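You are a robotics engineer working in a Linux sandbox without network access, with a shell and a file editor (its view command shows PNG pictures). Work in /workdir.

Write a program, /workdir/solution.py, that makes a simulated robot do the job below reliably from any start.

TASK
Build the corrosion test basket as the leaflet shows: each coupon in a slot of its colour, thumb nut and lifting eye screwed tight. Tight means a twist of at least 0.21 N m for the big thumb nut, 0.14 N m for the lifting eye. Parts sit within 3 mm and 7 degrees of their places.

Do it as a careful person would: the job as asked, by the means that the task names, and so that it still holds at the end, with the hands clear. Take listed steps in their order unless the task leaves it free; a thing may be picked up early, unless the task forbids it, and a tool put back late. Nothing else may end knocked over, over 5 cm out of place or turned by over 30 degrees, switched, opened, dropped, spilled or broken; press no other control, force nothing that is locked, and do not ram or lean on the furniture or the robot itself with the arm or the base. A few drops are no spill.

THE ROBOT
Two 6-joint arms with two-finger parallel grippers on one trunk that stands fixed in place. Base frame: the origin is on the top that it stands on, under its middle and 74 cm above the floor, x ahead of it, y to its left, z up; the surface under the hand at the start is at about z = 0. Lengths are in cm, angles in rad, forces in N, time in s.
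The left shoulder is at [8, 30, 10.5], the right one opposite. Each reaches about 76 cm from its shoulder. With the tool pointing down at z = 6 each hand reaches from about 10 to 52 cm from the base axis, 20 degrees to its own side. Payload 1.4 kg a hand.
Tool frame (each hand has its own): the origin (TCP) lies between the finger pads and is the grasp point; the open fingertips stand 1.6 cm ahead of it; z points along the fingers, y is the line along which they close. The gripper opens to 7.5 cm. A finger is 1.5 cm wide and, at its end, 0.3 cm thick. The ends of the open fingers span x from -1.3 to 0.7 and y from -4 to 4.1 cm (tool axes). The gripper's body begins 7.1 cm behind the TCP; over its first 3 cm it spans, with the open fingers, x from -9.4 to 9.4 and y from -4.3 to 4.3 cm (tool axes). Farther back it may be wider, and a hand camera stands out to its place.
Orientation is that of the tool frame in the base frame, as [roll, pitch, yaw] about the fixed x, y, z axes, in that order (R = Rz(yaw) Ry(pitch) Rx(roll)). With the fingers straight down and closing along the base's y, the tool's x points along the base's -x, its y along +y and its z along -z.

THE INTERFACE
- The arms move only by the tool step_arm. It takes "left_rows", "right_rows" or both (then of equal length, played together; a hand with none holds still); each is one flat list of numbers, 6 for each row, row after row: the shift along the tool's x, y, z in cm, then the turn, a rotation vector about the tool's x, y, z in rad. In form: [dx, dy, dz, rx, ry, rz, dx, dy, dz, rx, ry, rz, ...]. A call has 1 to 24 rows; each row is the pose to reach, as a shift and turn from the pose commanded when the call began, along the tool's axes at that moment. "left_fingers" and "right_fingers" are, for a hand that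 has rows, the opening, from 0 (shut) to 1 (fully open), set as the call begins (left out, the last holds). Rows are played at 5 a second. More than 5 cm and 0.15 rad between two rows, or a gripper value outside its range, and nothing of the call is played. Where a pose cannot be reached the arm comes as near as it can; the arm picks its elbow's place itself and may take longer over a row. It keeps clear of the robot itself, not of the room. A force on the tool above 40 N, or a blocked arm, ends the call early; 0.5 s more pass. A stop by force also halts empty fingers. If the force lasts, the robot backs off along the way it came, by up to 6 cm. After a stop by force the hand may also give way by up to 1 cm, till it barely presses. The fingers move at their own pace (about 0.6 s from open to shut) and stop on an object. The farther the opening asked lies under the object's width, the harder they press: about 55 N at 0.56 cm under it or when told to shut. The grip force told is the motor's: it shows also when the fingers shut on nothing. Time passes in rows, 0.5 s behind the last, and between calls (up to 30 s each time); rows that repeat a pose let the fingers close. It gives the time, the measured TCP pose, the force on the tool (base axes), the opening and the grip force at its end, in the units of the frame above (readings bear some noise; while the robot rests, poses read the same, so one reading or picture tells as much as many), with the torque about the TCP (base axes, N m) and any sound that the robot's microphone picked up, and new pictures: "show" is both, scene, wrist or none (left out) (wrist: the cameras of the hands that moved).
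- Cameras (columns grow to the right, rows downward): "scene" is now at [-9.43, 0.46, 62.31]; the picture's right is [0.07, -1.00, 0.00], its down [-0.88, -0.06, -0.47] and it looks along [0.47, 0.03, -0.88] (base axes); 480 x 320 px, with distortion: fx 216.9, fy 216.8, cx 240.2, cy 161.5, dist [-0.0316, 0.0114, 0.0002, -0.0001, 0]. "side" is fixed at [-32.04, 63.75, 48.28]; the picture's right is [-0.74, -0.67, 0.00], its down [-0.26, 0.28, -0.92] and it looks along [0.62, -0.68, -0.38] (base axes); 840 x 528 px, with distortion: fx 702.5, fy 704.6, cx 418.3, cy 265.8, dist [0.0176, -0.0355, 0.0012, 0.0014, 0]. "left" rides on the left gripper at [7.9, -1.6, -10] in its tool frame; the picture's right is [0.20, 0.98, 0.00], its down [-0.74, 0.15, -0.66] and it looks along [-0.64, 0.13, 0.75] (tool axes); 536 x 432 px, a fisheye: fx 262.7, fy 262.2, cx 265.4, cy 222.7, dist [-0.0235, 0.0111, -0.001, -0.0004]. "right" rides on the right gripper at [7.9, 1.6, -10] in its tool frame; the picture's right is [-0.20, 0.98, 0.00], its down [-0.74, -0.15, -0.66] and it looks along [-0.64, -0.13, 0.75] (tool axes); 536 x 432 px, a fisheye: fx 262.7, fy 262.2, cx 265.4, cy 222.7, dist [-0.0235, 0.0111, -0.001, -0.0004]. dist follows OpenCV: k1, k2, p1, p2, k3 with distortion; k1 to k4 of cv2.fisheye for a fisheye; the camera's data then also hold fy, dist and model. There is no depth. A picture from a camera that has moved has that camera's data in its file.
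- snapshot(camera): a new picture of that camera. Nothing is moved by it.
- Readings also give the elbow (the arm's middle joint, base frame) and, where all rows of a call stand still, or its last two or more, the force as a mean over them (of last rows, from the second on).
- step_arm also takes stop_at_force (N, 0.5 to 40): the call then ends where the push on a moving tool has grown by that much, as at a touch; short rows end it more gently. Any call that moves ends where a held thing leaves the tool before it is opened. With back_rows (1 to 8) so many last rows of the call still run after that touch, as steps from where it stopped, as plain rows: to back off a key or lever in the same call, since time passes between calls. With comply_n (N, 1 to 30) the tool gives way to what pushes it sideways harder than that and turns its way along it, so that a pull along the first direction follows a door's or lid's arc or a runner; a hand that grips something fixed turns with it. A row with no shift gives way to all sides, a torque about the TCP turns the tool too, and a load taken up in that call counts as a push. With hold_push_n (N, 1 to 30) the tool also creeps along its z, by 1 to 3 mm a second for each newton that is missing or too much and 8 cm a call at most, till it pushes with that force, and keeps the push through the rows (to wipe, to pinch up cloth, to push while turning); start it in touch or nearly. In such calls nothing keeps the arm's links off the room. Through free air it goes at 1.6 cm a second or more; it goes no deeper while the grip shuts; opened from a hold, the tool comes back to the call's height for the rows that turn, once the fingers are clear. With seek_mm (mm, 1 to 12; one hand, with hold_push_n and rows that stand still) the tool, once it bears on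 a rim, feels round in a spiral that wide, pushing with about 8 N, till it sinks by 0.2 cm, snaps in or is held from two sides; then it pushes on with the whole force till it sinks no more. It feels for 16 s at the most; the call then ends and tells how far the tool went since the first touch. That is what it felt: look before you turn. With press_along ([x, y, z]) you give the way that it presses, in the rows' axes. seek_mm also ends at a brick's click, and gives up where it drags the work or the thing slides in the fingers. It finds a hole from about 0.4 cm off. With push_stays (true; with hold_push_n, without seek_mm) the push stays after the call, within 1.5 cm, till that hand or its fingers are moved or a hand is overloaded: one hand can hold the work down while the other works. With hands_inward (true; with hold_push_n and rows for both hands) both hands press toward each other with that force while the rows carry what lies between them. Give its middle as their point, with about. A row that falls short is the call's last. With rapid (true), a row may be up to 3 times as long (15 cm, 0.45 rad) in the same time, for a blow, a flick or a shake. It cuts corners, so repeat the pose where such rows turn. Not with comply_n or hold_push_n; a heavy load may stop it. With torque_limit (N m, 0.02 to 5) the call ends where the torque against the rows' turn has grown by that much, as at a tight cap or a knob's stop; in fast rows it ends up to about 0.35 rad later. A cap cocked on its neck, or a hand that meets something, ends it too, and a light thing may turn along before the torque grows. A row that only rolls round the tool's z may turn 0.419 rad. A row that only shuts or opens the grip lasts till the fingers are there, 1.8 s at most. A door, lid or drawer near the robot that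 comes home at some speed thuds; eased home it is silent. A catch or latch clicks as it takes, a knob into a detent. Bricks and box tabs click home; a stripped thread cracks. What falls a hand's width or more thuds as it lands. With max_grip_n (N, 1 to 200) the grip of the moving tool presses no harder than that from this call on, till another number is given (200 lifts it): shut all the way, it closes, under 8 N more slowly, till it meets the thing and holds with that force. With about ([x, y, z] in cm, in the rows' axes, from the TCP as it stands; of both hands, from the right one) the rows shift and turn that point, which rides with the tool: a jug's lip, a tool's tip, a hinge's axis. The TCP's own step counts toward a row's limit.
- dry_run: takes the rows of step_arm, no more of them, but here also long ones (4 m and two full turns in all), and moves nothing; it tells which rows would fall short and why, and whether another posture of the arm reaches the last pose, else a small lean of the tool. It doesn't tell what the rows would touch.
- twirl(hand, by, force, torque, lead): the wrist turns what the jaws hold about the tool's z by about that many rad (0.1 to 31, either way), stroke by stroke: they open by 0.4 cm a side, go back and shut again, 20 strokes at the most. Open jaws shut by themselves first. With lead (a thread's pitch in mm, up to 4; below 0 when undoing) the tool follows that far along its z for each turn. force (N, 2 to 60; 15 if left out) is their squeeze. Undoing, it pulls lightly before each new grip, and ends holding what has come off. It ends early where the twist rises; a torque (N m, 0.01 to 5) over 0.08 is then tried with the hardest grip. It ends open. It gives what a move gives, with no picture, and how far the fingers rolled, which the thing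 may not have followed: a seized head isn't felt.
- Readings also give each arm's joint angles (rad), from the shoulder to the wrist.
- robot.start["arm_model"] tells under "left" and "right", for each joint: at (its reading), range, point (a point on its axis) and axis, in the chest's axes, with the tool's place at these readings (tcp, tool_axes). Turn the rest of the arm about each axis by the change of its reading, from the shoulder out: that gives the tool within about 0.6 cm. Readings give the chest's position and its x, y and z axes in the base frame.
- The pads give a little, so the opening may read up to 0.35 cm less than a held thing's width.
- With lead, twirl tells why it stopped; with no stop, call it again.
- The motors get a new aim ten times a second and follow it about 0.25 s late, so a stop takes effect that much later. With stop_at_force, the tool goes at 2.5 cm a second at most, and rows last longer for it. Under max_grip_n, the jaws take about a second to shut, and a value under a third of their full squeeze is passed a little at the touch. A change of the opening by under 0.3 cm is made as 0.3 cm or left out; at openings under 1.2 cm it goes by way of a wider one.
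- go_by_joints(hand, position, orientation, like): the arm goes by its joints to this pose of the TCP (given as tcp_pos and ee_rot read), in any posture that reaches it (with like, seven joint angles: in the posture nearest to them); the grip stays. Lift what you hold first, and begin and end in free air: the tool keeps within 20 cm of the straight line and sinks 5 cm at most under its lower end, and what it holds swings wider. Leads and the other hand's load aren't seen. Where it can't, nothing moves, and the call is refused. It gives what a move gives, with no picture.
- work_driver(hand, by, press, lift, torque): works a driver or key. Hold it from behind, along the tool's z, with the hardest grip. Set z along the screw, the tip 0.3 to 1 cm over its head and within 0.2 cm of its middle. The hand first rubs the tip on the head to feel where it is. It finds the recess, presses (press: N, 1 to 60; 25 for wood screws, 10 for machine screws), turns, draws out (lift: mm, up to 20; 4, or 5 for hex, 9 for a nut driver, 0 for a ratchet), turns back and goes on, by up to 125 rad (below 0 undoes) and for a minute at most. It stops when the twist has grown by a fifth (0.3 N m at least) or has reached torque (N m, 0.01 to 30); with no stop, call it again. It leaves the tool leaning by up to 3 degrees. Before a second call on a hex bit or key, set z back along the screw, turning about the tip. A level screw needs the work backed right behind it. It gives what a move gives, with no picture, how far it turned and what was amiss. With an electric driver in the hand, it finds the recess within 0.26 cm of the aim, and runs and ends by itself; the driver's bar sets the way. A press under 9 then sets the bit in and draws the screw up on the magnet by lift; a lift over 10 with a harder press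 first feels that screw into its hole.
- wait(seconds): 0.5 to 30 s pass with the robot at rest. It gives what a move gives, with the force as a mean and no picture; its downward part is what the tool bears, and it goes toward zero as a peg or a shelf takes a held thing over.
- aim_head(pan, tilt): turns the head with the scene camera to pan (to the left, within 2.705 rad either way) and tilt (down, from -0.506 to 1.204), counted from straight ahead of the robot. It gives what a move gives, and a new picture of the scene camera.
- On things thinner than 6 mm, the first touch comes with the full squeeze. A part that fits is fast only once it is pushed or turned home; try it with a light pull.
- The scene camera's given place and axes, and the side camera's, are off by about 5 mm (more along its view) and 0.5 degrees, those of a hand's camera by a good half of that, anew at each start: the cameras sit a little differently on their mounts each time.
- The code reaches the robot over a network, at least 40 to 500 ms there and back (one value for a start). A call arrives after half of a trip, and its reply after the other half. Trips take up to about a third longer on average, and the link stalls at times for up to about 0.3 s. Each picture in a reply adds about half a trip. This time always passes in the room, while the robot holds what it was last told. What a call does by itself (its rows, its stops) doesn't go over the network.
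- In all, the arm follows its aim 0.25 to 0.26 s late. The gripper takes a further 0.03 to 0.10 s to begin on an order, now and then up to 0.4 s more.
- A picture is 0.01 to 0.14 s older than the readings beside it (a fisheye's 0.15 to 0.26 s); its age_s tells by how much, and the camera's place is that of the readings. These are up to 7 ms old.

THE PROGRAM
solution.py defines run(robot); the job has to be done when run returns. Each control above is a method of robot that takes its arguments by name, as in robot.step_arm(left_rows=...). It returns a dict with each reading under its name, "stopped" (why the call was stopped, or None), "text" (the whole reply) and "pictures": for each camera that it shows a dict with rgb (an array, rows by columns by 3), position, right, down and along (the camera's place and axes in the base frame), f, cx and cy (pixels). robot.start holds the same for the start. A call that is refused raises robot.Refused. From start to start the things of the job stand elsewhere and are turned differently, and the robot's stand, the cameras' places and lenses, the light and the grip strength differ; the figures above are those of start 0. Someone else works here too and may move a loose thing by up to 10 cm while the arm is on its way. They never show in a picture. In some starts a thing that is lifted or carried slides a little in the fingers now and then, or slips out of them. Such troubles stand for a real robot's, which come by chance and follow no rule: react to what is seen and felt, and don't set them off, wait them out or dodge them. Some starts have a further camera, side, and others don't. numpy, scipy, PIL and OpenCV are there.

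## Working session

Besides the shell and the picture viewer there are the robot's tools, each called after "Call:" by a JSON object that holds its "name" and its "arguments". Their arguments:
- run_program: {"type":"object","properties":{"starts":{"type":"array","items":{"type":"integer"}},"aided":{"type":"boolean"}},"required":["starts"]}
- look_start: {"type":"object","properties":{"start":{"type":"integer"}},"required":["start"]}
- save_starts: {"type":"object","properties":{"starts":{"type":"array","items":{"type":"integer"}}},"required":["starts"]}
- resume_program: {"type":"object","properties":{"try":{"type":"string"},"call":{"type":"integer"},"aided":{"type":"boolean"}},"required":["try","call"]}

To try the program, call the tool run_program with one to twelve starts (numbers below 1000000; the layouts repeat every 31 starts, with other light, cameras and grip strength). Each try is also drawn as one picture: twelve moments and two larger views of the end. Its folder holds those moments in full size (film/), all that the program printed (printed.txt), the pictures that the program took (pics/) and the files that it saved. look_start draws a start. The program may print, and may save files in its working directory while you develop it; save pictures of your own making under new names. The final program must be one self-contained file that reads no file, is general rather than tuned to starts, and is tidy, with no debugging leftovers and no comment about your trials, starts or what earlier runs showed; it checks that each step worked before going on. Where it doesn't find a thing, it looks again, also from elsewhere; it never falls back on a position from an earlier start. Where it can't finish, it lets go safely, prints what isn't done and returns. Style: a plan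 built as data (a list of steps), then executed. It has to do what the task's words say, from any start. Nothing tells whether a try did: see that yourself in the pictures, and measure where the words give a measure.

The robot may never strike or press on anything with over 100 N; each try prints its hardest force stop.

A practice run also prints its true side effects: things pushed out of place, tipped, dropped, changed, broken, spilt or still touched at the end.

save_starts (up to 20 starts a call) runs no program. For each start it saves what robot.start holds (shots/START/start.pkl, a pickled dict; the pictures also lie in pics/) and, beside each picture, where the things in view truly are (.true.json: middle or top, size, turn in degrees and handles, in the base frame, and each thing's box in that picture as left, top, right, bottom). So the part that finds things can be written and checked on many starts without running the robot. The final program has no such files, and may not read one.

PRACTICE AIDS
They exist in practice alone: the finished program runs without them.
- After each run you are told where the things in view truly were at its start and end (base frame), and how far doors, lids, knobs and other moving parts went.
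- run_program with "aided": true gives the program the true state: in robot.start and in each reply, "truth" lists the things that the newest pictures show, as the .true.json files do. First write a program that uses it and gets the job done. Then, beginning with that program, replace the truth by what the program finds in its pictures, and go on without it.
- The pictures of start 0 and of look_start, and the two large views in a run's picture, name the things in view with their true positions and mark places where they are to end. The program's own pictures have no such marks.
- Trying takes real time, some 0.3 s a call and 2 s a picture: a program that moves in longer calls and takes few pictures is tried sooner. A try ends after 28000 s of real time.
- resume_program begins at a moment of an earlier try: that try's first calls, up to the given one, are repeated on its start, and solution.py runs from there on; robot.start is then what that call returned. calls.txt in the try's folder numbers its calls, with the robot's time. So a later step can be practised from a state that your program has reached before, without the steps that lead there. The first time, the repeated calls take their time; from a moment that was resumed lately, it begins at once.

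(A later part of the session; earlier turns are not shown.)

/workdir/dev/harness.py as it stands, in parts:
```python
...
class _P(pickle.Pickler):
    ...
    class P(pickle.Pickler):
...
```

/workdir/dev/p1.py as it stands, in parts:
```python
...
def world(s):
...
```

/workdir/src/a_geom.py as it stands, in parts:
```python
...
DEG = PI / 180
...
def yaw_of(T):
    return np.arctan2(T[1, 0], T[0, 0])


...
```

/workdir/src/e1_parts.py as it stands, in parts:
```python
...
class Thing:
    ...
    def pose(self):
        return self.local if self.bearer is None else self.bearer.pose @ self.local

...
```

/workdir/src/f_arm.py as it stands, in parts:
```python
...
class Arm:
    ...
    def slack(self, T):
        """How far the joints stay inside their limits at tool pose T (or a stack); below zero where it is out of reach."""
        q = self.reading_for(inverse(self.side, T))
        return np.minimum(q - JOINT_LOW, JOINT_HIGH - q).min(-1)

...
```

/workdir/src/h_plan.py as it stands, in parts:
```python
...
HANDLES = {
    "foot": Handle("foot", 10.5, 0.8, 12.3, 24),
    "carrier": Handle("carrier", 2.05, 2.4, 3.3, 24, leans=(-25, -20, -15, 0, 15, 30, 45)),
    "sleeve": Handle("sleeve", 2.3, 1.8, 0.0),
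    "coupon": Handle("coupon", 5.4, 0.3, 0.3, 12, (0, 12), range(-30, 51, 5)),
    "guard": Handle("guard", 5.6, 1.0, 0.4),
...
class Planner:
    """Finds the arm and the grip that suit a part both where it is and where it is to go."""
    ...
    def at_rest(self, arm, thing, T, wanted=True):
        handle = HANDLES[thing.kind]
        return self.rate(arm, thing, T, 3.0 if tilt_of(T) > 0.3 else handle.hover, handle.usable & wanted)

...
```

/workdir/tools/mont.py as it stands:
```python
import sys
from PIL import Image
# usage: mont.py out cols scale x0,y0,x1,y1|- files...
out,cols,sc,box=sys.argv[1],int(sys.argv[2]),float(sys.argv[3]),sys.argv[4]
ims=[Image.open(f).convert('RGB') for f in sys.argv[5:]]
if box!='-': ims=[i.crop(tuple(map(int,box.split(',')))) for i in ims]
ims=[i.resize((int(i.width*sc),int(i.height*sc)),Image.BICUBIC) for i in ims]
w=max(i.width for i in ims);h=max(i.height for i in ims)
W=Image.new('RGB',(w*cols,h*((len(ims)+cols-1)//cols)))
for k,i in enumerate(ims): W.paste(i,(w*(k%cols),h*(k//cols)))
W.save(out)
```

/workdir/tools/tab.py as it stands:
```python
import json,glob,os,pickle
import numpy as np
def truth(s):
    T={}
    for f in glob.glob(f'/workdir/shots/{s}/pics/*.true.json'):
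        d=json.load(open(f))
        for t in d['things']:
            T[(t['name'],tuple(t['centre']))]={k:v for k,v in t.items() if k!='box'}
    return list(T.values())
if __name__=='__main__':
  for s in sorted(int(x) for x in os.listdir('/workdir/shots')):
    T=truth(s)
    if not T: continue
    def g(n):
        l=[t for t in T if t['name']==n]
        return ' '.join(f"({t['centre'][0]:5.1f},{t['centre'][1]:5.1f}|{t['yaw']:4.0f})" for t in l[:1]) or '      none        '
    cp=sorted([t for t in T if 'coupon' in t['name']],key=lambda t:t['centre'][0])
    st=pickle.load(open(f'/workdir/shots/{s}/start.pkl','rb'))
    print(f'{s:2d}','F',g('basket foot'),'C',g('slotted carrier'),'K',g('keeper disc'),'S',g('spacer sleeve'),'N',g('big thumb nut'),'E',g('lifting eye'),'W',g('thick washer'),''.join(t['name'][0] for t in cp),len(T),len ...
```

```bash
cd /workdir && cat src/c_vision.py src/d_fit.py src/e2_survey.py; cat dev/harness.py dev/trace.py dev/r1.py dev/res.py dev/r2.py; cat tools/build.sh
```

```text
# ---------------------------------------------------------------- pictures

GREY, RED, BLUE = (1 / 3, 1 / 3, 1 / 3), (1, 0, 0), (0, 0, 1)


class View:
    """A picture with its lens and the camera's pose in the base frame."""

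    def __init__(self, picture):
        self.rgb = np.asarray(picture["rgb"], np.float32)
        self.focal = np.array([picture["f"], picture.get("fy", picture["f"])])
        self.centre = np.array([picture["cx"], picture["cy"]])
        self.fisheye = picture.get("model") == "fisheye"
        self.k = np.array(picture.get("dist", [0] * 5), float)
        self.pose = np.eye(4)
        axes = np.stack([picture[name] for name in ("right", "down", "along")], 1)
        self.pose[:3, :3] = Rotation.from_matrix(axes).as_matrix()
        self.pose[:3, 3] = picture["position"]

    def pixels(self, points):
        """Pixels of points given in the camera's axes."""
        xy, z, k = points[..., :2], points[..., 2], self.k
        r = np.maximum(np.linalg.norm(xy, axis=-1), 1e-9)
        if self.fisheye:
            a = np.arctan2(r, z)
            a2 = a * a
            bent = a * (1 + a2 * (k[0] + a2 * (k[1] + a2 * (k[2] + a2 * k[3]))))
        else:
            a = np.minimum(r / np.maximum(z, 1e-3), 3)
            bent = a * (1 + a * a * (k[0] + a * a * k[1]))
        return xy * (bent / r)[..., None] * self.focal + self.centre

    def project(self, points):
        return self.pixels(apply(inv(self.pose), points))

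    def inside(self, uv, border=3):
        rows, cols = self.rgb.shape[:2]
        ok = (uv[..., 0] > border) & (uv[..., 0] < cols - 1 - border)
        ok &= (uv[..., 1] > border) & (uv[..., 1] < rows - 1 - border)
        if self.fisheye:
            ok &= np.linalg.norm(uv - self.centre, axis=-1) < 1.02 * self.focal[0] - border
        return ok

    def sample(self, uv):
        uv = uv.astype(np.float32)
        flat = uv if uv.ndim == 3 else uv[None]
        got = cv2.remap(self.rgb, flat[..., 0], flat[..., 1], cv2.INTER_CUBIC, borderMode=cv2.BORDER_REPLICATE)
        return got if uv.ndim == 3 else got[0]


# An edge is a row: its point, its direction (the shape lies to the left, as the camera sees it),
# the colour mix in which the shape is the brighter side, and 1 where either side may be brighter.

def edge_rows(points, directions, mix):
    either = mix is None
    return np.c_[points, directions, np.tile([*(GREY if either else mix), either], (len(points), 1))]


def dark(mix):
    return tuple(-m for m in mix)


def ring(centre, radius, mix=None, count=24, span=(0, 2 * PI)):
    a = span[0] + (np.arange(count) + 0.5) / count * (span[1] - span[0])
    c, s, o = np.cos(a), np.sin(a), np.zeros(count)
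    return edge_rows(np.asarray(centre) + radius * np.c_[c, s, o], np.c_[-s, c, o], mix)


def line(a, b, mix=None, count=6, trim=0.12):
    a, b = np.asarray(a, float), np.asarray(b, float)
    length = norm(b - a)
    along = np.linspace(trim, length - trim, count) if count > 1 else np.array([length / 2])
    way = (b - a) / length
    return edge_rows(a + along[:, None] * way, np.tile(way, (count, 1)), mix)


def flanks(eye, centre, radius, low, high, mix=None, count=8):
    """The two outlines of an upright cylinder seen from eye."""
    to_eye = eye[:2] - centre[:2]
    if norm(to_eye) < 1.3 * radius:
        return np.zeros((0, 10))
    facing, half = np.arctan2(to_eye[1], to_eye[0]), np.arccos(radius / norm(to_eye))
    right, left = (np.r_[centre[:2], 0] + polar(radius, facing + s * half) for s in (1, -1))
    return np.r_[line(right + low * UP, right + high * UP, mix, count),
                 line(left + high * UP, left + low * UP, mix, count)]


def near_arc(eye, centre, radius, mix=None, count=16, share=0.9, far=False):
    """The part of a level circle that faces the eye (or faces away)."""
    to_eye = eye[:2] - np.asarray(centre)[:2]
    if norm(to_eye) < 1.15 * radius:
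        return ring(centre, radius, mix, count) if far else np.zeros((0, 10))
    facing, half = np.arctan2(to_eye[1], to_eye[0]), np.arccos(radius / norm(to_eye))
    if far:
        facing, half = facing + PI, PI - half
    return ring(centre, radius, mix, count, (facing - share * half, facing + share * half))


def placed(T, edges):
    out = edges.copy()
    out[:, :3] = apply(T, edges[:, :3])
    out[:, 3:6] = edges[:, 3:6] @ T[:3, :3].T
    return out


# A solid is convex: rows (normal, offset) of the planes that bound it.

def prism(radius, low, high, x=0.0, y=0.0, sides=16):
    normals = np.array([polar(1, 2 * PI * i / sides) for i in range(sides)])
    return np.r_[np.c_[normals, normals @ [x, y, 0] + radius], [[0, 0, 1, high], [0, 0, -1, -low]]]


def block(low, high):
    return np.r_[np.c_[np.eye(3), high], np.c_[-np.eye(3), -np.asarray(low, float)]]


def solid_at(T, solid):
    normals = solid[:, :3] @ T[:3, :3].T
    return np.c_[normals, solid[:, 3] + normals @ T[:3, 3]]


def hidden(eye, points, solids, margin):
    """Which points lie behind one of the solids, each grown by margin."""
    rays, out = points - eye, np.zeros(len(points), bool)
    for solid in solids:
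        slope = rays @ solid[:, :3].T
        slope[np.abs(slope) < 1e-9] = 1e-9
        hit = (solid[:, 3] + margin - solid[:, :3] @ eye) / slope
        enter = np.where(slope < 0, hit, 0).max(1)
        leave = np.where(slope > 0, hit, 1).min(1)
        out |= np.maximum(enter, 0) < np.minimum(leave, 1)
    return out


GLOW = 0.13  # pixels by which the bright side of an edge spreads
SLOPE_KERNEL = np.array([[-0.03, -0.14, -0.33, -0.30, 0, 0.30, 0.33, 0.14, 0.03]], np.float32)


def find_edges(view, edges, reach):
    """Looks across each edge (in camera axes) for a step in the picture.

    Returns the edge's pixel, its outward normal, the step's offset along that normal, and the step's height."""
    uv = view.pixels(edges[:, :3])
    along = view.pixels(edges[:, :3] + 0.01 * edges[:, 3:6]) - uv
    along /= np.maximum(np.linalg.norm(along, axis=1, keepdims=True), 1e-9)
    normal = np.c_[-along[:, 1], along[:, 0]]
    offsets = np.arange(-np.ceil(reach) - 2.5, np.ceil(reach) + 2.6, 0.5)
    across = uv[:, None] + offsets[:, None] * normal[:, None]
    colours = sum(view.sample(across + side * along[:, None]) for side in (-0.8, 0, 0.8)) / 3
    slopes = -cv2.filter2D(colours, -1, SLOPE_KERNEL, borderType=cv2.BORDER_REPLICATE)
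    height = np.where(edges[:, 9:] > 0, np.sqrt((slopes ** 2).mean(2)), np.einsum("nkc,nc->nk", slopes, edges[:, 6:9]))
    left, middle, right = height[:, :-2], height[:, 1:-1], height[:, 2:]
    offsets = offsets[1:-1]
    merit = np.where((middle >= left) & (middle > right) & (np.abs(offsets) <= reach), np.maximum(middle, 0), 0)
    merit = np.sqrt(merit) * np.exp(-0.5 * (offsets / reach) ** 2)
    rows, best = np.arange(len(uv)), merit.argmax(1)
    a, b, c = left[rows, best], middle[rows, best], right[rows, best]
    offset = offsets[best] + 0.25 * np.clip((c - a) / np.maximum(2 * b - a - c, 1e-6), -1, 1)
    offset -= GLOW * np.sign(slopes[rows, best + 1].sum(1))
    return uv, normal, offset, np.where((merit[rows, best] > 0) & view.inside(uv), b, 0)


def visible_edges(view, model, T, screens):
    """The model's edges at pose T that no screen (a solid in the base frame) hides, in the model's own axes."""
    edges = model(apply(inv(T), view.pose[:3, 3]))
    points = apply(T, edges[:, :3])
    return edges[view.inside(view.project(points)) & ~hidden(view.pose[:3, 3], points, screens, 0.12)]


def search(view, model, guesses, span, step, screens=(), plane=np.eye(3)[:2]):
    """Slides the model from each guess over a grid in the plane of two axes. Returns the pose where most edges match."""
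    smooth = cv2.GaussianBlur(view.rgb, (0, 0), 1.3)
    slope_u, slope_v = (cv2.Sobel(smooth, -1, *order, scale=1 / 8) for order in ((1, 0), (0, 1)))
    grid = np.arange(-round(span / step), round(span / step) + 1) * step
    shifts = np.array([(x, y) for x in grid for y in grid if np.hypot(x, y) <= span + step / 2]) @ plane
    to_camera, best = inv(view.pose), (guesses[0], 0.0)
    for guess in guesses:
        edges = placed(to_camera @ guess, visible_edges(view, model, guess, screens))
        if len(edges) < 8:
            continue
        points = edges[:, :3] + (shifts @ to_camera[:3, :3].T)[:, None]
        uv = view.pixels(points)
        along = view.pixels(edges[:, :3] + 0.01 * edges[:, 3:6]) - view.pixels(edges[:, :3])
        along /= np.maximum(np.linalg.norm(along, axis=1, keepdims=True), 1e-9)
        u, v = uv[..., 0].astype(np.float32), uv[..., 1].astype(np.float32)
        du, dv = cv2.remap(slope_u, u, v, cv2.INTER_LINEAR), cv2.remap(slope_v, u, v, cv2.INTER_LINEAR)
        inward = du * along[:, 1:] - dv * along[:, :1]
        askew = np.sqrt(((du * along[:, :1] + dv * along[:, 1:]) ** 2).mean(2))
        height = np.where(edges[:, 9] > 0, np.sqrt((inward ** 2).mean(2)), (inward * edges[:, 6:9]).sum(2))
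        score = (height / (np.abs(height) + 2 * askew + 3) * view.inside(uv)).sum(1)
        if score.max() > best[1]:
            best = moved(guess, shifts[score.argmax()]), score.max()
    return best[0]


class Fit:
    """A model's pose after fitting, how well the picture fixes it, and the share of its edges that were found."""

    def __init__(self, T, information, share, count):
        self.pose, self.information, self.share, self.count = T, information, share, count


def fit(view, model, guess, spread, screens=(), reaches=(4, 3, 2, 1.5, 1.5), least_step=5.0, prior=None):
    """Moves the model onto the picture's edges; spread is how far it may lie off the prior, in its own axes."""
    T, to_camera = guess, inv(view.pose)
    prior = guess if prior is None else prior
    stiffness = np.diag(1 / np.square(spread))
    for reach in reaches:
        edges = visible_edges(view, model, T, screens)
        if len(edges) < 6:
            return Fit(T, np.zeros((6, 6)), 0.0, 0)
        uv, normal, offset, height = find_edges(view, placed(to_camera @ T, edges), reach)
        nudged = [apply(to_camera @ T @ pose(d[:3], d[3:]), edges[:, :3]) for d in np.eye(6) * 1e-4]
        J = np.stack([((view.pixels(p) - uv) * normal).sum(1) for p in nudged], 1) / 1e-4
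        trust = np.where(height > least_step, height / (height + 3 * least_step), 0) / 0.35 ** 2
        pull = stiffness @ twist(inv(T) @ prior)
        d, scale = np.zeros(6), reach / 2
        for _ in range(5):
            weight = trust / (1 + ((offset - J @ d) / scale) ** 2) ** 2
            information = J.T @ (weight[:, None] * J)
            d = np.linalg.solve(information + stiffness, J.T @ (weight * offset) + pull)
            scale = max(0.85 * scale, reach / 3)
        T = T @ pose(d[:3], d[3:])
    found = (trust > 0) & (np.abs(offset - J @ d) < 0.6)
    return Fit(T, information, float(found.mean()), int(found.sum()))


# ---------------------------------------------------------------- finding things by their colours
# A colour is told by its brightness, redness and greenness, as logarithms and relative to the bench top.

PALETTE = {"bench": (0, 0, 0), "shade": (-0.4, 0, 0), "white": (0.55, 0.42, 0.22), "grey": (0.15, 0.31, 0.13),
           "dark": (-0.6, 0.33, 0.15), "blue": (-0.42, -0.5, -0.29), "purple": (-0.32, 0.35, -0.21),
           "warm": (0.1, 0.9, 0.45)}
# The height at which a thing shows its colours, its radius there, and the least share of each group of colours.
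LOOKS = {
    "rack": (1.8, 5.4, [(0.6, "purple")]),
    "carrier": (1.8, 5.4, [(0.5, "white"), (0.08, "warm"), (0.9, "white", "warm", "grey", "dark")]),
    "foot": (1.5, 5.7, [(0.92, "white")]),
    "keeper": (0.8, 5.4, [(0.9, "grey")]),
    "sleeve": (2.0, 1.0, [(0.8, "blue")]),
    "nut": (0.8, 1.5, [(0.9, "dark")]),
    "eye": (1.0, 1.9, [(0.55, "white", "grey"), (0.08, "white")]),
}
CELL, MAP_CORNER = 0.4, np.array([-10.0, -60.0])
MAP = np.stack(np.meshgrid(*[MAP_CORNER[i] + CELL * np.arange(n) for i, n in enumerate((200, 320))], indexing="ij"), -1)


def disc(radius):
    reach = np.arange(-int(radius / CELL), int(radius / CELL) + 1) * CELL
    return (np.hypot(*np.meshgrid(reach, reach)) <= radius).astype(np.uint8)


def cells_of(points):
    index = np.rint((np.asarray(points)[..., :2] - MAP_CORNER) / CELL).astype(int)
    return tuple(np.clip(index[..., i], 0, MAP.shape[i] - 1) for i in range(2))


class Survey:
    """A view with each pixel put to a colour of the palette, or marked as part of a known thing."""

    NAMES = list(PALETTE) + ["known"]

    def __init__(self, view):
        self.view = view
        logs = np.log(cv2.GaussianBlur(view.rgb, (0, 0), 0.5) + 4)
        rows, cols, inside = self.pixels_of(0.0)
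        top = logs[rows, cols][inside]
        blueness = top[:, 2] - top[:, 0]
        bench = np.median(top[blueness > np.percentile(blueness, 97) - 0.15], 0)
        red, green, blue = np.moveaxis(logs - bench, -1, 0)
        tones = np.stack([green, red - blue, green - blue], -1)
        misfit = (((tones[:, :, None] - list(PALETTE.values())) * [0.55, 1, 1.3]) ** 2).sum(-1)
        self.colours = misfit.argmin(-1).astype(np.uint8)

    def pixels_of(self, height):
        uv = self.view.project(np.dstack([MAP, np.full(MAP.shape[:2], height)]))
        rows, cols = (np.clip(np.rint(uv[..., 1 - i]).astype(int), 0, self.view.rgb.shape[i] - 1) for i in range(2))
        return rows, cols, self.view.inside(uv)

    def explain(self, blocks, margin=0.7):
        """Marks the pixels that these blocks cover."""
        for x, y, half_x, half_y, radius, low, high, yaw in blocks:
            rim = np.array([polar(1, (i + 0.5) * PI / 8) for i in range(16)])
            rim = rim * (radius + margin) + np.sign(rim) * [half_x, half_y, 0]
            uv = self.view.project(apply(at(x, y, 0, yaw), np.r_[rim + low * UP, rim + (high + margin) * UP]))
            cv2.fillConvexPoly(self.colours, cv2.convexHull(np.rint(uv).astype(np.int32)), self.NAMES.index("known"))

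    def mask(self, height, *names):
        """The map's cells that show one of these colours."""
        rows, cols, inside = self.pixels_of(height)
        return np.isin(self.colours[rows, cols], [self.NAMES.index(name) for name in names]) & inside

    def share(self, height, radius, *names):
        kernel = disc(radius).astype(np.float32)
        return cv2.filter2D(self.mask(height, *names).astype(np.float32), -1, kernel / kernel.sum())

    def likeness(self, kind):
        """How much each cell looks like a thing of this kind with bare bench around it."""
        height, radius, groups = LOOKS[kind]
        within = np.prod([np.minimum(self.share(height, radius, *names) / least, 1) for least, *names in groups], 0)
        middle = self.share(height, radius + 0.5, *{name for _, *names in groups for name in names})
        if kind == "rack":
            return within * middle
        inner, outer = disc(radius + 1.0).sum(), disc(radius + 2.6).sum()
        bare = [self.share(height, radius + more, "bench", "shade", "blue", "known") for more in (1.0, 2.6)]
        around = (bare[1] * outer - bare[0] * inner) / (outer - inner)
        return within * (0.7 + 0.3 * middle) * np.clip((around - 0.4) / 0.5, 0.2, 1)

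    def candidates(self, kind, count=4):
        """Places where a thing of this kind may stand, the likeliest first, with their likeness."""
        likeness, found = self.likeness(kind) * (np.abs(MAP[..., 0] - 30) < 32) * (np.abs(MAP[..., 1]) < 50), []
        while len(found) < count and likeness.max() > 0.1:
            cell = np.unravel_index(likeness.argmax(), likeness.shape)
            found.append((self.rack_at(MAP[cell]) if kind == "rack" else at(*MAP[cell]), likeness[cell]))
            likeness[np.linalg.norm(MAP - MAP[cell], axis=2) < 2 * LOOKS[kind][1] + 1] = 0
        return found

    def rack_at(self, xy):
        purple = cv2.morphologyEx(self.mask(1.8, "purple").astype(np.uint8), cv2.MORPH_OPEN, disc(0.5))
        patches = cv2.connectedComponents(cv2.morphologyEx(purple, cv2.MORPH_CLOSE, disc(2.0)))[1]
        points = MAP[(patches == patches[cells_of(xy)]) & (purple > 0)]
        middle, (length, width), degrees = cv2.minAreaRect(np.r_[points, [xy]].astype(np.float32))
        return at(*middle, 0, wrap(degrees * DEG + (PI / 2 if width > length else 0), PI))

    def is_bare(self, xy):
        return self.share(0.8, 1.2, "bench", "shade")[cells_of(xy)] > 0.95

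    def clutter(self):
        """Each cell's distance from whatever stands on the bench, ahead of the robot, and is not known."""
        taken = self.mask(0.0, *self.NAMES[2:-1]) & (MAP[..., 0] > 16)
        taken = cv2.morphologyEx(taken.astype(np.uint8), cv2.MORPH_OPEN, disc(0.9))
        return CELL * cv2.distanceTransform(1 - taken, cv2.DIST_L2, 5)




# ======== development harness (not part of the final program) ========
import os, pickle, time, traceback, sys
from PIL import Image
np.set_printoptions(precision=2, suppress=True, linewidth=170)
class Dev:
    calls = 0; t = 0; truth = {}; n = 0; logf = None; reply = None
def log(*a):
    if Dev.logf is None: Dev.logf = open('log.txt', 'w')
    print(f'[{Dev.calls:4d} {Dev.t:6.1f}]', *a, file=Dev.logf, flush=True)
def tw(T): return twist(T) * [1, 1, 1, 57.3, 57.3, 57.3]
class Wrapped:
    def __init__(s, robot): s.r = robot; s.start = robot.start; s.Refused = robot.Refused; s.note(robot.start)
    def note(s, r):
        Dev.t = r.get('time_s', Dev.t); Dev.reply = r
        for t in r.get('truth') or []: Dev.truth.setdefault(t['name'], []); 
        if r.get('truth'):
            for n in {t['name'] for t in r['truth']}: Dev.truth[n] = [t for t in r['truth'] if t['name'] == n]
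    def __getattr__(s, name):
        def call(**kw):
            r = getattr(s.r, name)(**kw); Dev.calls += 1; s.note(r)
            extra = [l for l in r['text'].split('\n') if not any(l.startswith(p) for p in ('time_s', 'left_', 'right_', 'chest', 'head', 'left joints', 'right joints', 'pictures', 'truth'))]
            if r.get('stopped') or (extra and name != 'snapshot'): log('  !', name, r.get('stopped'), '|', ' / '.join(extra)[:500])
            return r
        return call
_fit = fit
def fit(view, model, guess, spread, screens=(), *a, **k):
    f = _fit(view, model, guess, spread, screens, *a, **k)
    who = sys._getframe(1); label = who.f_code.co_name + '_' + str(who.f_locals.get('name') or getattr(who.f_locals.get('thing'), 'name', '')).replace(' ', '')
    Dev.n += 1
    log(f'  fit{Dev.n} {label} share {f.share:.2f} n {f.count} moved', tw(inv(guess) @ f.pose))
    try:
        e = placed(inv(view.pose) @ f.pose, visible_edges(view, model, f.pose, screens))
        uv, _, off, h = find_edges(view, e, 1.5)
        lo = np.maximum(uv.min(0) - 20, 0).astype(int); hi = np.minimum(uv.max(0) + 20, view.rgb.shape[1::-1]).astype(int)
        sc = min(8, 520 / max(hi - lo))
        im = cv2.resize(view.rgb[lo[1]:hi[1], lo[0]:hi[0]].astype(np.uint8), None, fx=sc, fy=sc, interpolation=cv2.INTER_CUBIC)
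        for p, ok in zip(uv, (h > 5) & (abs(off) < .6)):
            q = (p - lo + .5) * sc - .5
            cv2.circle(im, (int(q[0] * 16), int(q[1] * 16)), 18, (0, 255, 0) if ok else (255, 0, 255), -1, cv2.LINE_AA, 4)
        cv2.putText(im, f'{Dev.n} {label}', (3, 14), 0, .5, (255, 255, 0), 1)
        os.makedirs('fits', exist_ok=True); Image.fromarray(im).save(f'fits/{Dev.n:03d}.jpg', quality=88)
    except Exception as ex: log('  no overlay', ex)
    return f
class _P(pickle.Pickler):
    def persistent_id(s, o): return 'robot' if isinstance(o, Wrapped) else None
def dump(obj, path):
    class P(pickle.Pickler):
        def reducer_override(s, o):
            if isinstance(o, type) or type(o).__name__ == 'function':
                if globals().get(o.__name__) is o and o.__module__ == __name__: return (getattr, (_NS, o.__name__))
            return NotImplemented
        def persistent_id(s, o): return 'robot' if isinstance(o, Wrapped) else 'ns' if o is _NS else None
    with open(path, 'wb') as f: P(f).dump((obj, Dev.calls))
def save_state(obj, tag=''):
    os.makedirs('states', exist_ok=True); dump(obj, f'states/{Dev.calls}.pkl'); log('STATE', Dev.calls, tag)
class _NSC:
    def __getattr__(s, n): return globals()[n]
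_NS = _NSC()
def load_state(path, robot):
    class U(pickle.Unpickler):
        def persistent_load(s, pid): return robot if pid == 'robot' else _NS
    obj, Dev.calls = U(open(path, 'rb')).load()
    return obj
TRUE_NAMES = {'foot': 'basket foot', 'carrier': 'slotted carrier', 'keeper': 'keeper disc', 'sleeve': 'spacer sleeve', 'nut': 'big thumb nut', 'eye': 'lifting eye', 'washer': 'thick washer'}
def true_pose(name):
    if name == 'rack':
        w = Dev.truth['thick washer'][0]; yaw = (w['yaw'] + 90) * DEG
        return at(*w['centre'][:2], 0, yaw) @ at(10.5, 3.2)
    t = Dev.truth[TRUE_NAMES[name]][0]
    return at(*t['centre'][:2], t['foot_top_z'][0], t['yaw'] * DEG)
def truth_line(*names):
    return '; '.join(f"{n} {t['centre']} yaw {t['yaw']} tilt {t['tilt']}" for n in names for t in Dev.truth.get(TRUE_NAMES.get(n, n), []))

# ---- tracing
def _desc(x):
    if isinstance(x, Thing): return x.name
    if isinstance(x, Arm): return x.side
    if isinstance(x, Step): return f'<{x.action} {x.part}>'
    if isinstance(x, Grip): return f'grip({x.merit:.1f} {x.arm.side if x.arm else None})'
    if isinstance(x, np.ndarray): return str(x[:3, 3]) if x.shape == (4, 4) else str(x) if x.size < 8 else '..'
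    if isinstance(x, (list, tuple)): return '[' + ','.join(_desc(y) for y in x[:4]) + ']'
    if isinstance(x, float): return f'{x:.2f}'
    if isinstance(x, (View, Survey)): return ''
    return str(x)
Dev.depth = 0
def _trace(cls, name, after=None, enter=True):
    f = getattr(cls, name)
    def g(self, *a, **k):
        if enter: log('.' * Dev.depth + name, *[_desc(x) for x in a])
        Dev.depth += 1
        try: r = f(self, *a, **k)
        finally: Dev.depth -= 1
        if after: log('.' * Dev.depth + '=' + name, _desc(r), after(self, *a))
        return r
    setattr(cls, name, g)
def nearest_truth(thing):
    names = [TRUE_NAMES[thing.kind]] if thing.kind in TRUE_NAMES else ['guard rod'] if thing.kind == 'guard' else [c + ' coupon' for c in ('copper', 'brass', 'steel')] if thing.kind == 'coupon' else []
    l = [t for n in names for t in Dev.truth.get(n, [])]
    return min(l, key=lambda t: norm(np.array(t['centre']) - thing.middle)) if l else None
def where(thing):
    T = thing.pose; s = f'{thing.name} est {T[:3, 3]} yaw {yaw_of(T) / DEG:.1f} tilt {tilt_of(T) / DEG:.1f}'
    if isinstance(thing.bearer, Arm): s += f' inhand {thing.local[:3, 3]}'
    elif thing.bearer: s += f' local {tw(thing.local)}'
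    t = nearest_truth(thing)
    if t: s += f" TRUE {t['centre']} z0 {t['foot_top_z'][0]} yaw {t['yaw']} tilt {t['tilt']}"
    return s
def armline(arm):
    T = arm.pose
    return f'tcp {T[:3, 3]} lean {180 - tilt_of(T) / DEG:.0f} gap {arm.gap} F {arm.force} lag {np.round((arm.aim - arm.read) * 1000).astype(int)}'
for _n in ('survey', 'look_at', 'locate', 'review', 'fetch', 'take_aim', 'insert', 'set_down', 'fit', 'stand', 'screw', 'recover'): _trace(Builder, _n)
_trace(Builder, 'pick', lambda s, t, g, b: armline(g.arm))
_trace(Builder, 'let_go')
_trace(Builder, 'push_to', lambda s, arm, t, seat, h, p: f'to {h:.2f} rel {tw(inv(seat) @ t.pose)} F {arm.force}', False)
_trace(Eyes, 'see', lambda s, arm, v, t: arm.side + ' ' + where(t), False)
_trace(Arm, 'settle', lambda s, T, p=AXIS, *a: f'miss {s.miss(T, p)} rot {tw(inv(T) @ s.pose)[3:]} droop {np.round(s.droop * 1000).astype(int)}', False)
_trace(Arm, 'fingers', lambda s, *a: armline(s), False)
_trace(Bench, 'route', lambda s, arm, goal, *a: f'{arm.side} to {goal[:3, 3]} lean {180 - tilt_of(goal) / DEG:.0f}', False)
_trace(Builder, 'sweep', lambda s, arm, *a: armline(arm) + f' M {arm.torque[2]} tw {arm.twisting():.2f}', False)
_trace(Planner, 'station', lambda s, *a: '', False)
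_ti = Trouble.__init__
def _tinit(s, *a): _ti(s, *a); log('TROUBLE', *a)
Trouble.__init__ = _tinit
View.__getstate__ = lambda s: {**s.__dict__, 'rgb': cv2.imencode('.png', s.rgb.astype(np.uint8))[1]}
View.__setstate__ = lambda s, d: s.__dict__.update({**d, 'rgb': cv2.imdecode(d['rgb'], 1).astype(np.float32)})
_see = Eyes.see
def _see_saved(self, arm, view, thing):
    if sys._getframe(1).f_code.co_name != 'see' and not os.environ.get('OFFLINE'):
        os.makedirs('sees', exist_ok=True); c, self.bench.clutter = self.bench.clutter, None
        dump((self, arm, view, thing, Dev.truth), f'sees/{Dev.n + 1}.pkl'); self.bench.clutter = c
    return _see(self, arm, view, thing)
Eyes.see = _see_saved
def run(robot):
    robot = Wrapped(robot); b = Builder(robot)
    try:
        b.plan = make_plan(b.begin())
        log([s.part for s in b.plan[3:9]])
        for step in b.plan:
            save_state(b, step.action + ' ' + step.part)
            b.perform(step)
        b.finish(); save_state(b, 'end')
    except Exception as e: log(traceback.format_exc()); print('FAIL', repr(e))
    print('t', Dev.t, 'calls', Dev.calls)
def resume(robot, path):
    robot = Wrapped(robot); b = load_state(path, robot)
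    for t in b.things.values(): t.edges, t.shape = KINDS[t.kind]
    b.plan = make_plan([s.part for s in b.plan[3:9]])
    return robot, b
def run(robot):
    robot, b = resume(robot, '/workdir/runs/020_start3/states/322.pkl')
    try:
        arm = b.bench.arms['right']; arm.take_in(robot.start); arm.aim, arm.aim_known = arm.read, False; Dev.calls = 389
        b.things['nut'].local = at(0, 0, 12.03)
        for step in b.plan[-3:]:
            save_state(b, step.action + ' ' + step.part)
            b.perform(step)
            robot.snapshot(camera='scene'); log(truth_line('foot', 'nut', 'eye'))
    except Exception as e: log(traceback.format_exc()); print('FAIL', repr(e))
#!/bin/bash
# build.sh [dev files...]
cd /workdir; cat src/*.py > solution.py
if [ $# -gt 0 ]; then cat dev/harness.py "$@" >> solution.py; fi
python3 -c "import ast;ast.parse(open('/workdir/solution.py').read())"
```

```bash
cd /workdir; ls runs/024_start3 runs/024_start3/film; python3 - <<'E'
import json
t=json.load(open('/workdir/shots/0/pics/000_scene.true.json')) if False else None
import glob
print(glob.glob('/workdir/shots/0/pics/*'))
E
```

```text
runs/024_start3:
calls.txt
film
film.png
fits
log.txt
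pics
printed.txt
sees
solution.py
states

runs/024_start3/film:
00_804s.png
01_820s.png
02_820s.png
03_820s.png
04_856s.png
05_903s.png
06_931s.png
07_980s.png
08_1033s.png
09_1033s.png
10_1065s.png
11_1065s.png
['/workdir/shots/0/pics/000_scene.png', '/workdir/shots/0/pics/000_left.json', '/workdir/shots/0/pics/000_left.png', '/workdir/shots/0/pics/000_side.true.json', '/workdir/shots/0/pics/000_scene.json', '/workdir/shots/0/pics/000_scene.true.json', '/workdir/shots/0/pics/000_right.true.json', '/workdir/shots/0/pics/000_right.png', '/workdir/shots/0/pics/000_left.true.json', '/workdir/shots/0/pics/000_side.json', '/workdir/shots/0/pics/000_right.json', '/workdir/shots/0/pics/000_side.png']
```

View /workdir/runs/024_start3/film.png

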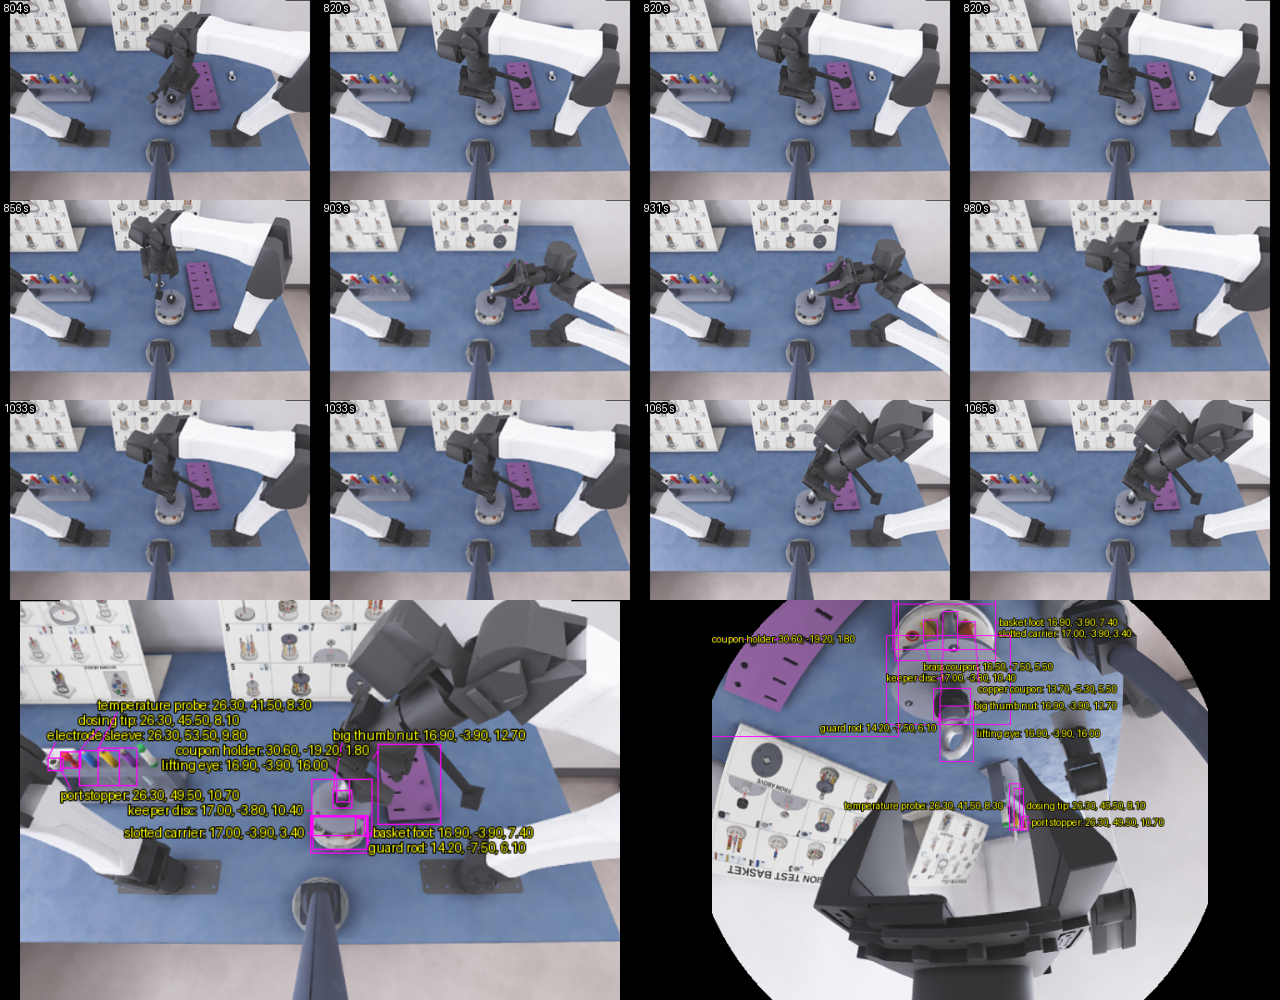

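```bash
cd /workdir && python3 - <<'E'
import json
t=json.load(open('/workdir/start0/pics/000_scene.true.json')) if __import__('os').path.exists('/workdir/start0/pics/000_scene.true.json') else json.load(open('/workdir/shots/0/pics/000_scene.true.json'))
for x in (t if isinstance(t,list) else t.get('things',t)):
    print(json.dumps(x)[:400])
E
```

```text
{"name": "basket foot", "centre": [16.5, 8.7, 7.4], "size": [12.0, 12.0, 14.8], "yaw": 83.0, "tilt": 0, "foot_top_z": [0.0, 14.8], "box": [196, 154, 236, 197]}
{"name": "slotted carrier", "centre": [27.5, 26.7, 1.8], "size": [11.2, 11.2, 3.6], "yaw": 87.0, "tilt": 0, "foot_top_z": [0.0, 3.6], "box": [149, 128, 184, 159]}
{"name": "keeper disc", "centre": [41.9, 24.7, 1.2], "size": [11.2, 11.2, 2.4], "yaw": -100.0, "tilt": 0, "foot_top_z": [0.0, 2.4], "box": [166, 99, 197, 125]}
{"name": "copper coupon", "centre": [23.0, -13.3, 3.9], "size": [2.0, 0.3, 7.0], "yaw": -89.0, "tilt": 0, "foot_top_z": [0.4, 7.4], "box": [285, 152, 295, 162]}
{"name": "brass coupon", "centre": [39.8, -12.9, 3.9], "size": [2.0, 0.3, 7.0], "yaw": -89.0, "tilt": 0, "foot_top_z": [0.4, 7.4], "box": [283, 108, 292, 120]}
{"name": "steel coupon", "centre": [31.4, -13.1, 3.9], "size": [2.0, 0.3, 7.0], "yaw": -89.0, "tilt": 0, "foot_top_z": [0.4, 7.4], "box": [284, 129, 294, 140]}
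{"name": "copper coupon", "centre": [35.6, -13.0, 3.9], "size": [2.0, 0.3, 7.0], "yaw": -89.0, "tilt": 0, "foot_top_z": [0.4, 7.4], "box": [283, 118, 293, 129]}
{"name": "brass coupon", "centre": [27.2, -13.2, 3.9], "size": [2.0, 0.3, 7.0], "yaw": -89.0, "tilt": 0, "foot_top_z": [0.4, 7.4], "box": [285, 140, 295, 151]}
{"name": "steel coupon", "centre": [44.0, -12.8, 3.9], "size": [2.0, 0.3, 7.0], "yaw": -89.0, "tilt": 0, "foot_top_z": [0.4, 7.4], "box": [282, 98, 291, 111]}
{"name": "guard rod", "centre": [35.8, -19.2, 4.5], "size": [1.0, 1.0, 8.1], "yaw": -89.0, "tilt": 0, "foot_top_z": [0.4, 8.5], "box": [303, 117, 311, 131]}
{"name": "guard rod", "centre": [40.0, -19.1, 4.5], "size": [1.0, 1.0, 8.1], "yaw": -89.0, "tilt": 0, "foot_top_z": [0.4, 8.5], "box": [302, 106, 309, 121]}
{"name": "guard rod", "centre": [44.2, -19.0, 4.5], "size": [1.0, 1.0, 8.1], "yaw": -89.0, "tilt": 0, "foot_top_z": [0.4, 8.5], "box": [301, 97, 308, 112]}
{"name": "spacer sleeve", "centre": [23.6, -25.2, 2.0], "size": [1.8, 1.8, 4.0], "yaw": 103.0, "tilt": 0, "foot_top_z": [0.0, 4.0], "box": [322, 157, 332, 167]}
{"name": "thick washer", "centre": [23.2, -19.5, 3.1], "size": [2.5, 2.5, 0.5], "yaw": -89.0, "tilt": 0, "foot_top_z": [2.8, 3.3], "box": [305, 157, 313, 165]}
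{"name": "big thumb nut", "centre": [39.6, -28.3, 0.7], "size": [3.2, 3.2, 1.3], "yaw": 125.0, "tilt": 0, "foot_top_z": [0.0, 1.3], "box": [324, 120, 334, 130]}
{"name": "lifting eye", "centre": [28.5, 1.8, 0.8], "size": [3.5, 2.1, 4.8], "yaw": -168.0, "tilt": 104, "foot_top_z": [-0.7, 2.4], "box": [235, 141, 249, 151]}
```

View /workdir/start0/pics/000_side.png

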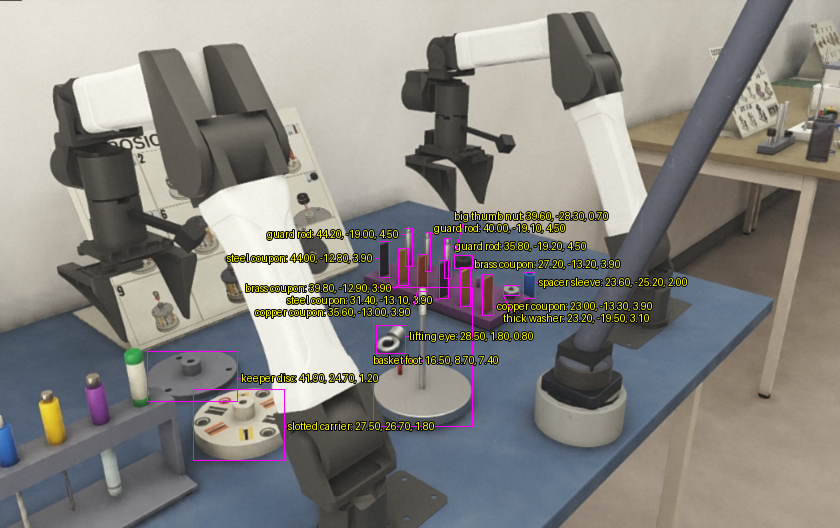

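```bash
cd /workdir && ls start0/pics runs/024_start3/pics | head -60; cat runs/024_start3/printed.txt | head
```

```text
runs/024_start3/pics:
444_right.json
444_right.png
451_right.json
451_right.png
452_scene.json
452_scene.png
453_scene.json
453_scene.png
455_right.json
455_right.png
463_right.json
463_right.png
469_right.json
469_right.png
470_scene.json
470_scene.png
472_right.json
472_right.png
480_right.json
480_right.png
487_right.json
487_right.png
511_right.json
511_right.png
512_scene.json
512_scene.png
515_right.json
515_right.png
584_right.json
584_right.png
586_right.json
586_right.png
587_scene.json
587_scene.png

start0/pics:
000_left.json
000_left.png
000_right.json
000_right.png
000_scene.json
000_scene.png
000_side.json
000_side.png
```

```bash
cd /workdir && ls scratch pics | head -80; ls runs
```

```text
pics:

scratch:
a.png
b.png
cal.pkl
e.py
m.png
o1.txt
o2.txt
old_solution_014.py
p1a.txt
p1b.txt
t1.py
t2.py
t3.py
t4.py
t5.py
t6.py
t7.py
t8.py
000_off
002_start1
004_start3
005_start3
006_start3
007_start11
007_start30
008_start7
009_start7
010_start7
011_start25
012_start25
013_start25
014_start40
014_start41
014_start47
014_start55
014_start57
014_start60
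015_start0
015_start20
015_start3
015_start7
016_start0
016_start3
017_start18
017_start20
017_start27
017_start7
018_start0
018_start3
018_start7
019_start3
020_start0
020_start18
020_start3
020_start7
021_start3
022_start3
023_start3
024_start3
```

```bash
cd /workdir && ls runs/002_start1/pics runs/004_start3/pics | head -40; python3 tools/mont.py scratch/a.png 2 1.6 - runs/024_start3/pics/584_right.png runs/024_start3/pics/586_right.png
```

```text
runs/002_start1/pics:
000_left.json
000_left.png
000_right.json
000_right.png
000_scene.json
000_scene.png
000_side.json
000_side.png

runs/004_start3/pics:
000_left.json
000_left.png
000_right.json
000_right.png
000_scene.json
000_scene.png
000_side.json
000_side.png
003_left.json
003_left.png
005_left.json
005_left.png
008_left.json
008_left.png
011_left.json
011_left.png
```

View /workdir/scratch/a.png

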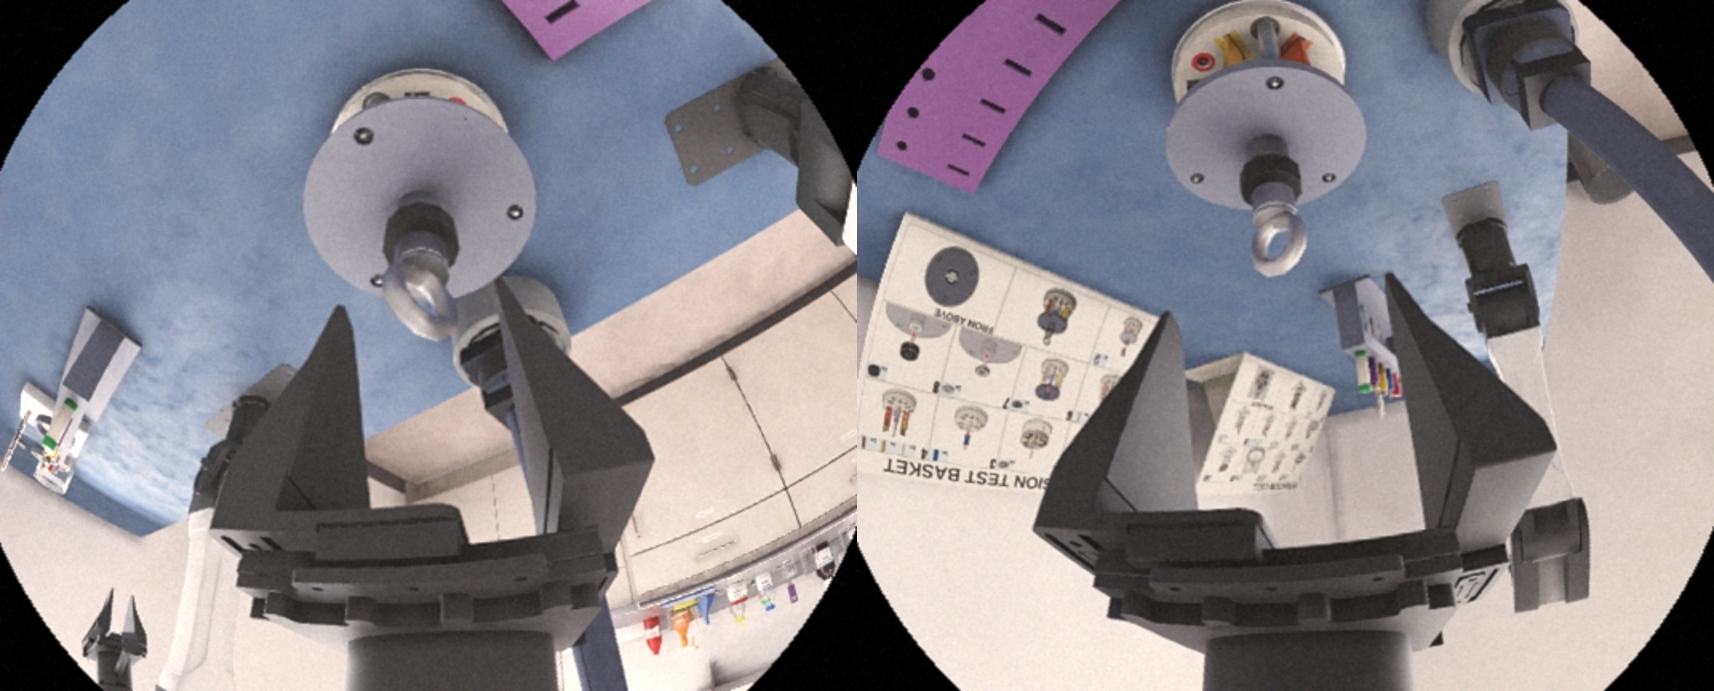

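```bash
cd /workdir
cat dev/lib.py | head -40; cat > scratch/t9.py <<'E'
exec(open('/workdir/dev/p1.py').read().split("if __name__")[0])
b=world(29); P=Planner(b)
for n,t in b.things.items():
    if t.bearer is None: print(n,t.pose[:3,3].round(1),round(yaw_of(t.pose)/DEG))
e=b.things['eye']
for arm in b.arms.values():
    print(arm.side); print(P.at_rest(arm,e,e.pose)[:,[6,18]].T.round(1))
    h=HANDLES['eye']; print(arm.slack(e.pose@h.holds[:,[6,18]]).T.round(2)); print(h.usable[:,[6,18]].T)
E
python3 scratch/t9.py
```

```text
import sys,glob,pickle,os,time
sys.path.insert(0,'/workdir/tools')
exec(''.join(open(f).read() for f in sorted(glob.glob('/workdir/src/*.py'))))
from tab import truth
from PIL import Image
np.set_printoptions(precision=2,suppress=True,linewidth=170)
NAMES={'foot': 'basket foot', 'carrier': 'slotted carrier', 'keeper': 'keeper disc', 'sleeve': 'spacer sleeve', 'nut': 'big thumb nut', 'eye': 'lifting eye','rack':'thick washer'}
def tpose(T,k):
    l=[t for t in T if t['name']==NAMES[k]]
    if not l: return None
    t=l[0]
    if k=='rack': return at(*t['centre'][:2],0,(t['yaw']+90)*DEG)@at(10.5,3.2)
    return at(*t['centre'][:2],0,t['yaw']*DEG)
rack [ 34.  -13.6   0. ] 16
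carrier [14.9 13.4  0. ] -128
foot [36.6 10.3  0. ] -120
keeper [34.9 28.2  0. ] 132
sleeve [49.2  3.6  0. ] 158
nut [ 54.1 -15.4   0. ] -30
eye [ 7.  -8.9  1.4] -168
left
[[0. 0. 0. 0. 0. 0. 0. 0. 0.]
 [0. 0. 0. 0. 0. 0. 0. 0. 0.]]
[[ 0.31  0.56  0.8   0.82 -1.59 -1.62 -1.67 -1.83 -1.72]
 [-1.86 -1.97 -2.07 -2.17 -0.82 -0.82 -0.83 -0.85 -0.87]]
[[ True  True  True  True  True  True  True  True  True]
 [ True  True  True  True  True  True  True  True  True]]
right
[[0. 0. 0. 0. 0. 0. 0. 0. 0.]
 [0. 0. 0. 0. 0. 0. 0. 0. 0.]]
[[-0.78 -0.82 -0.86 -0.9  -1.77 -1.77 -1.77 -1.77 -1.78]
 [-2.14 -2.12 -2.11 -2.11  0.27  0.35  0.43  0.6   0.76]]
[[ True  True  True  True  True  True  True  True  True]
 [ True  True  True  True  True  True  True  True  True]]
```

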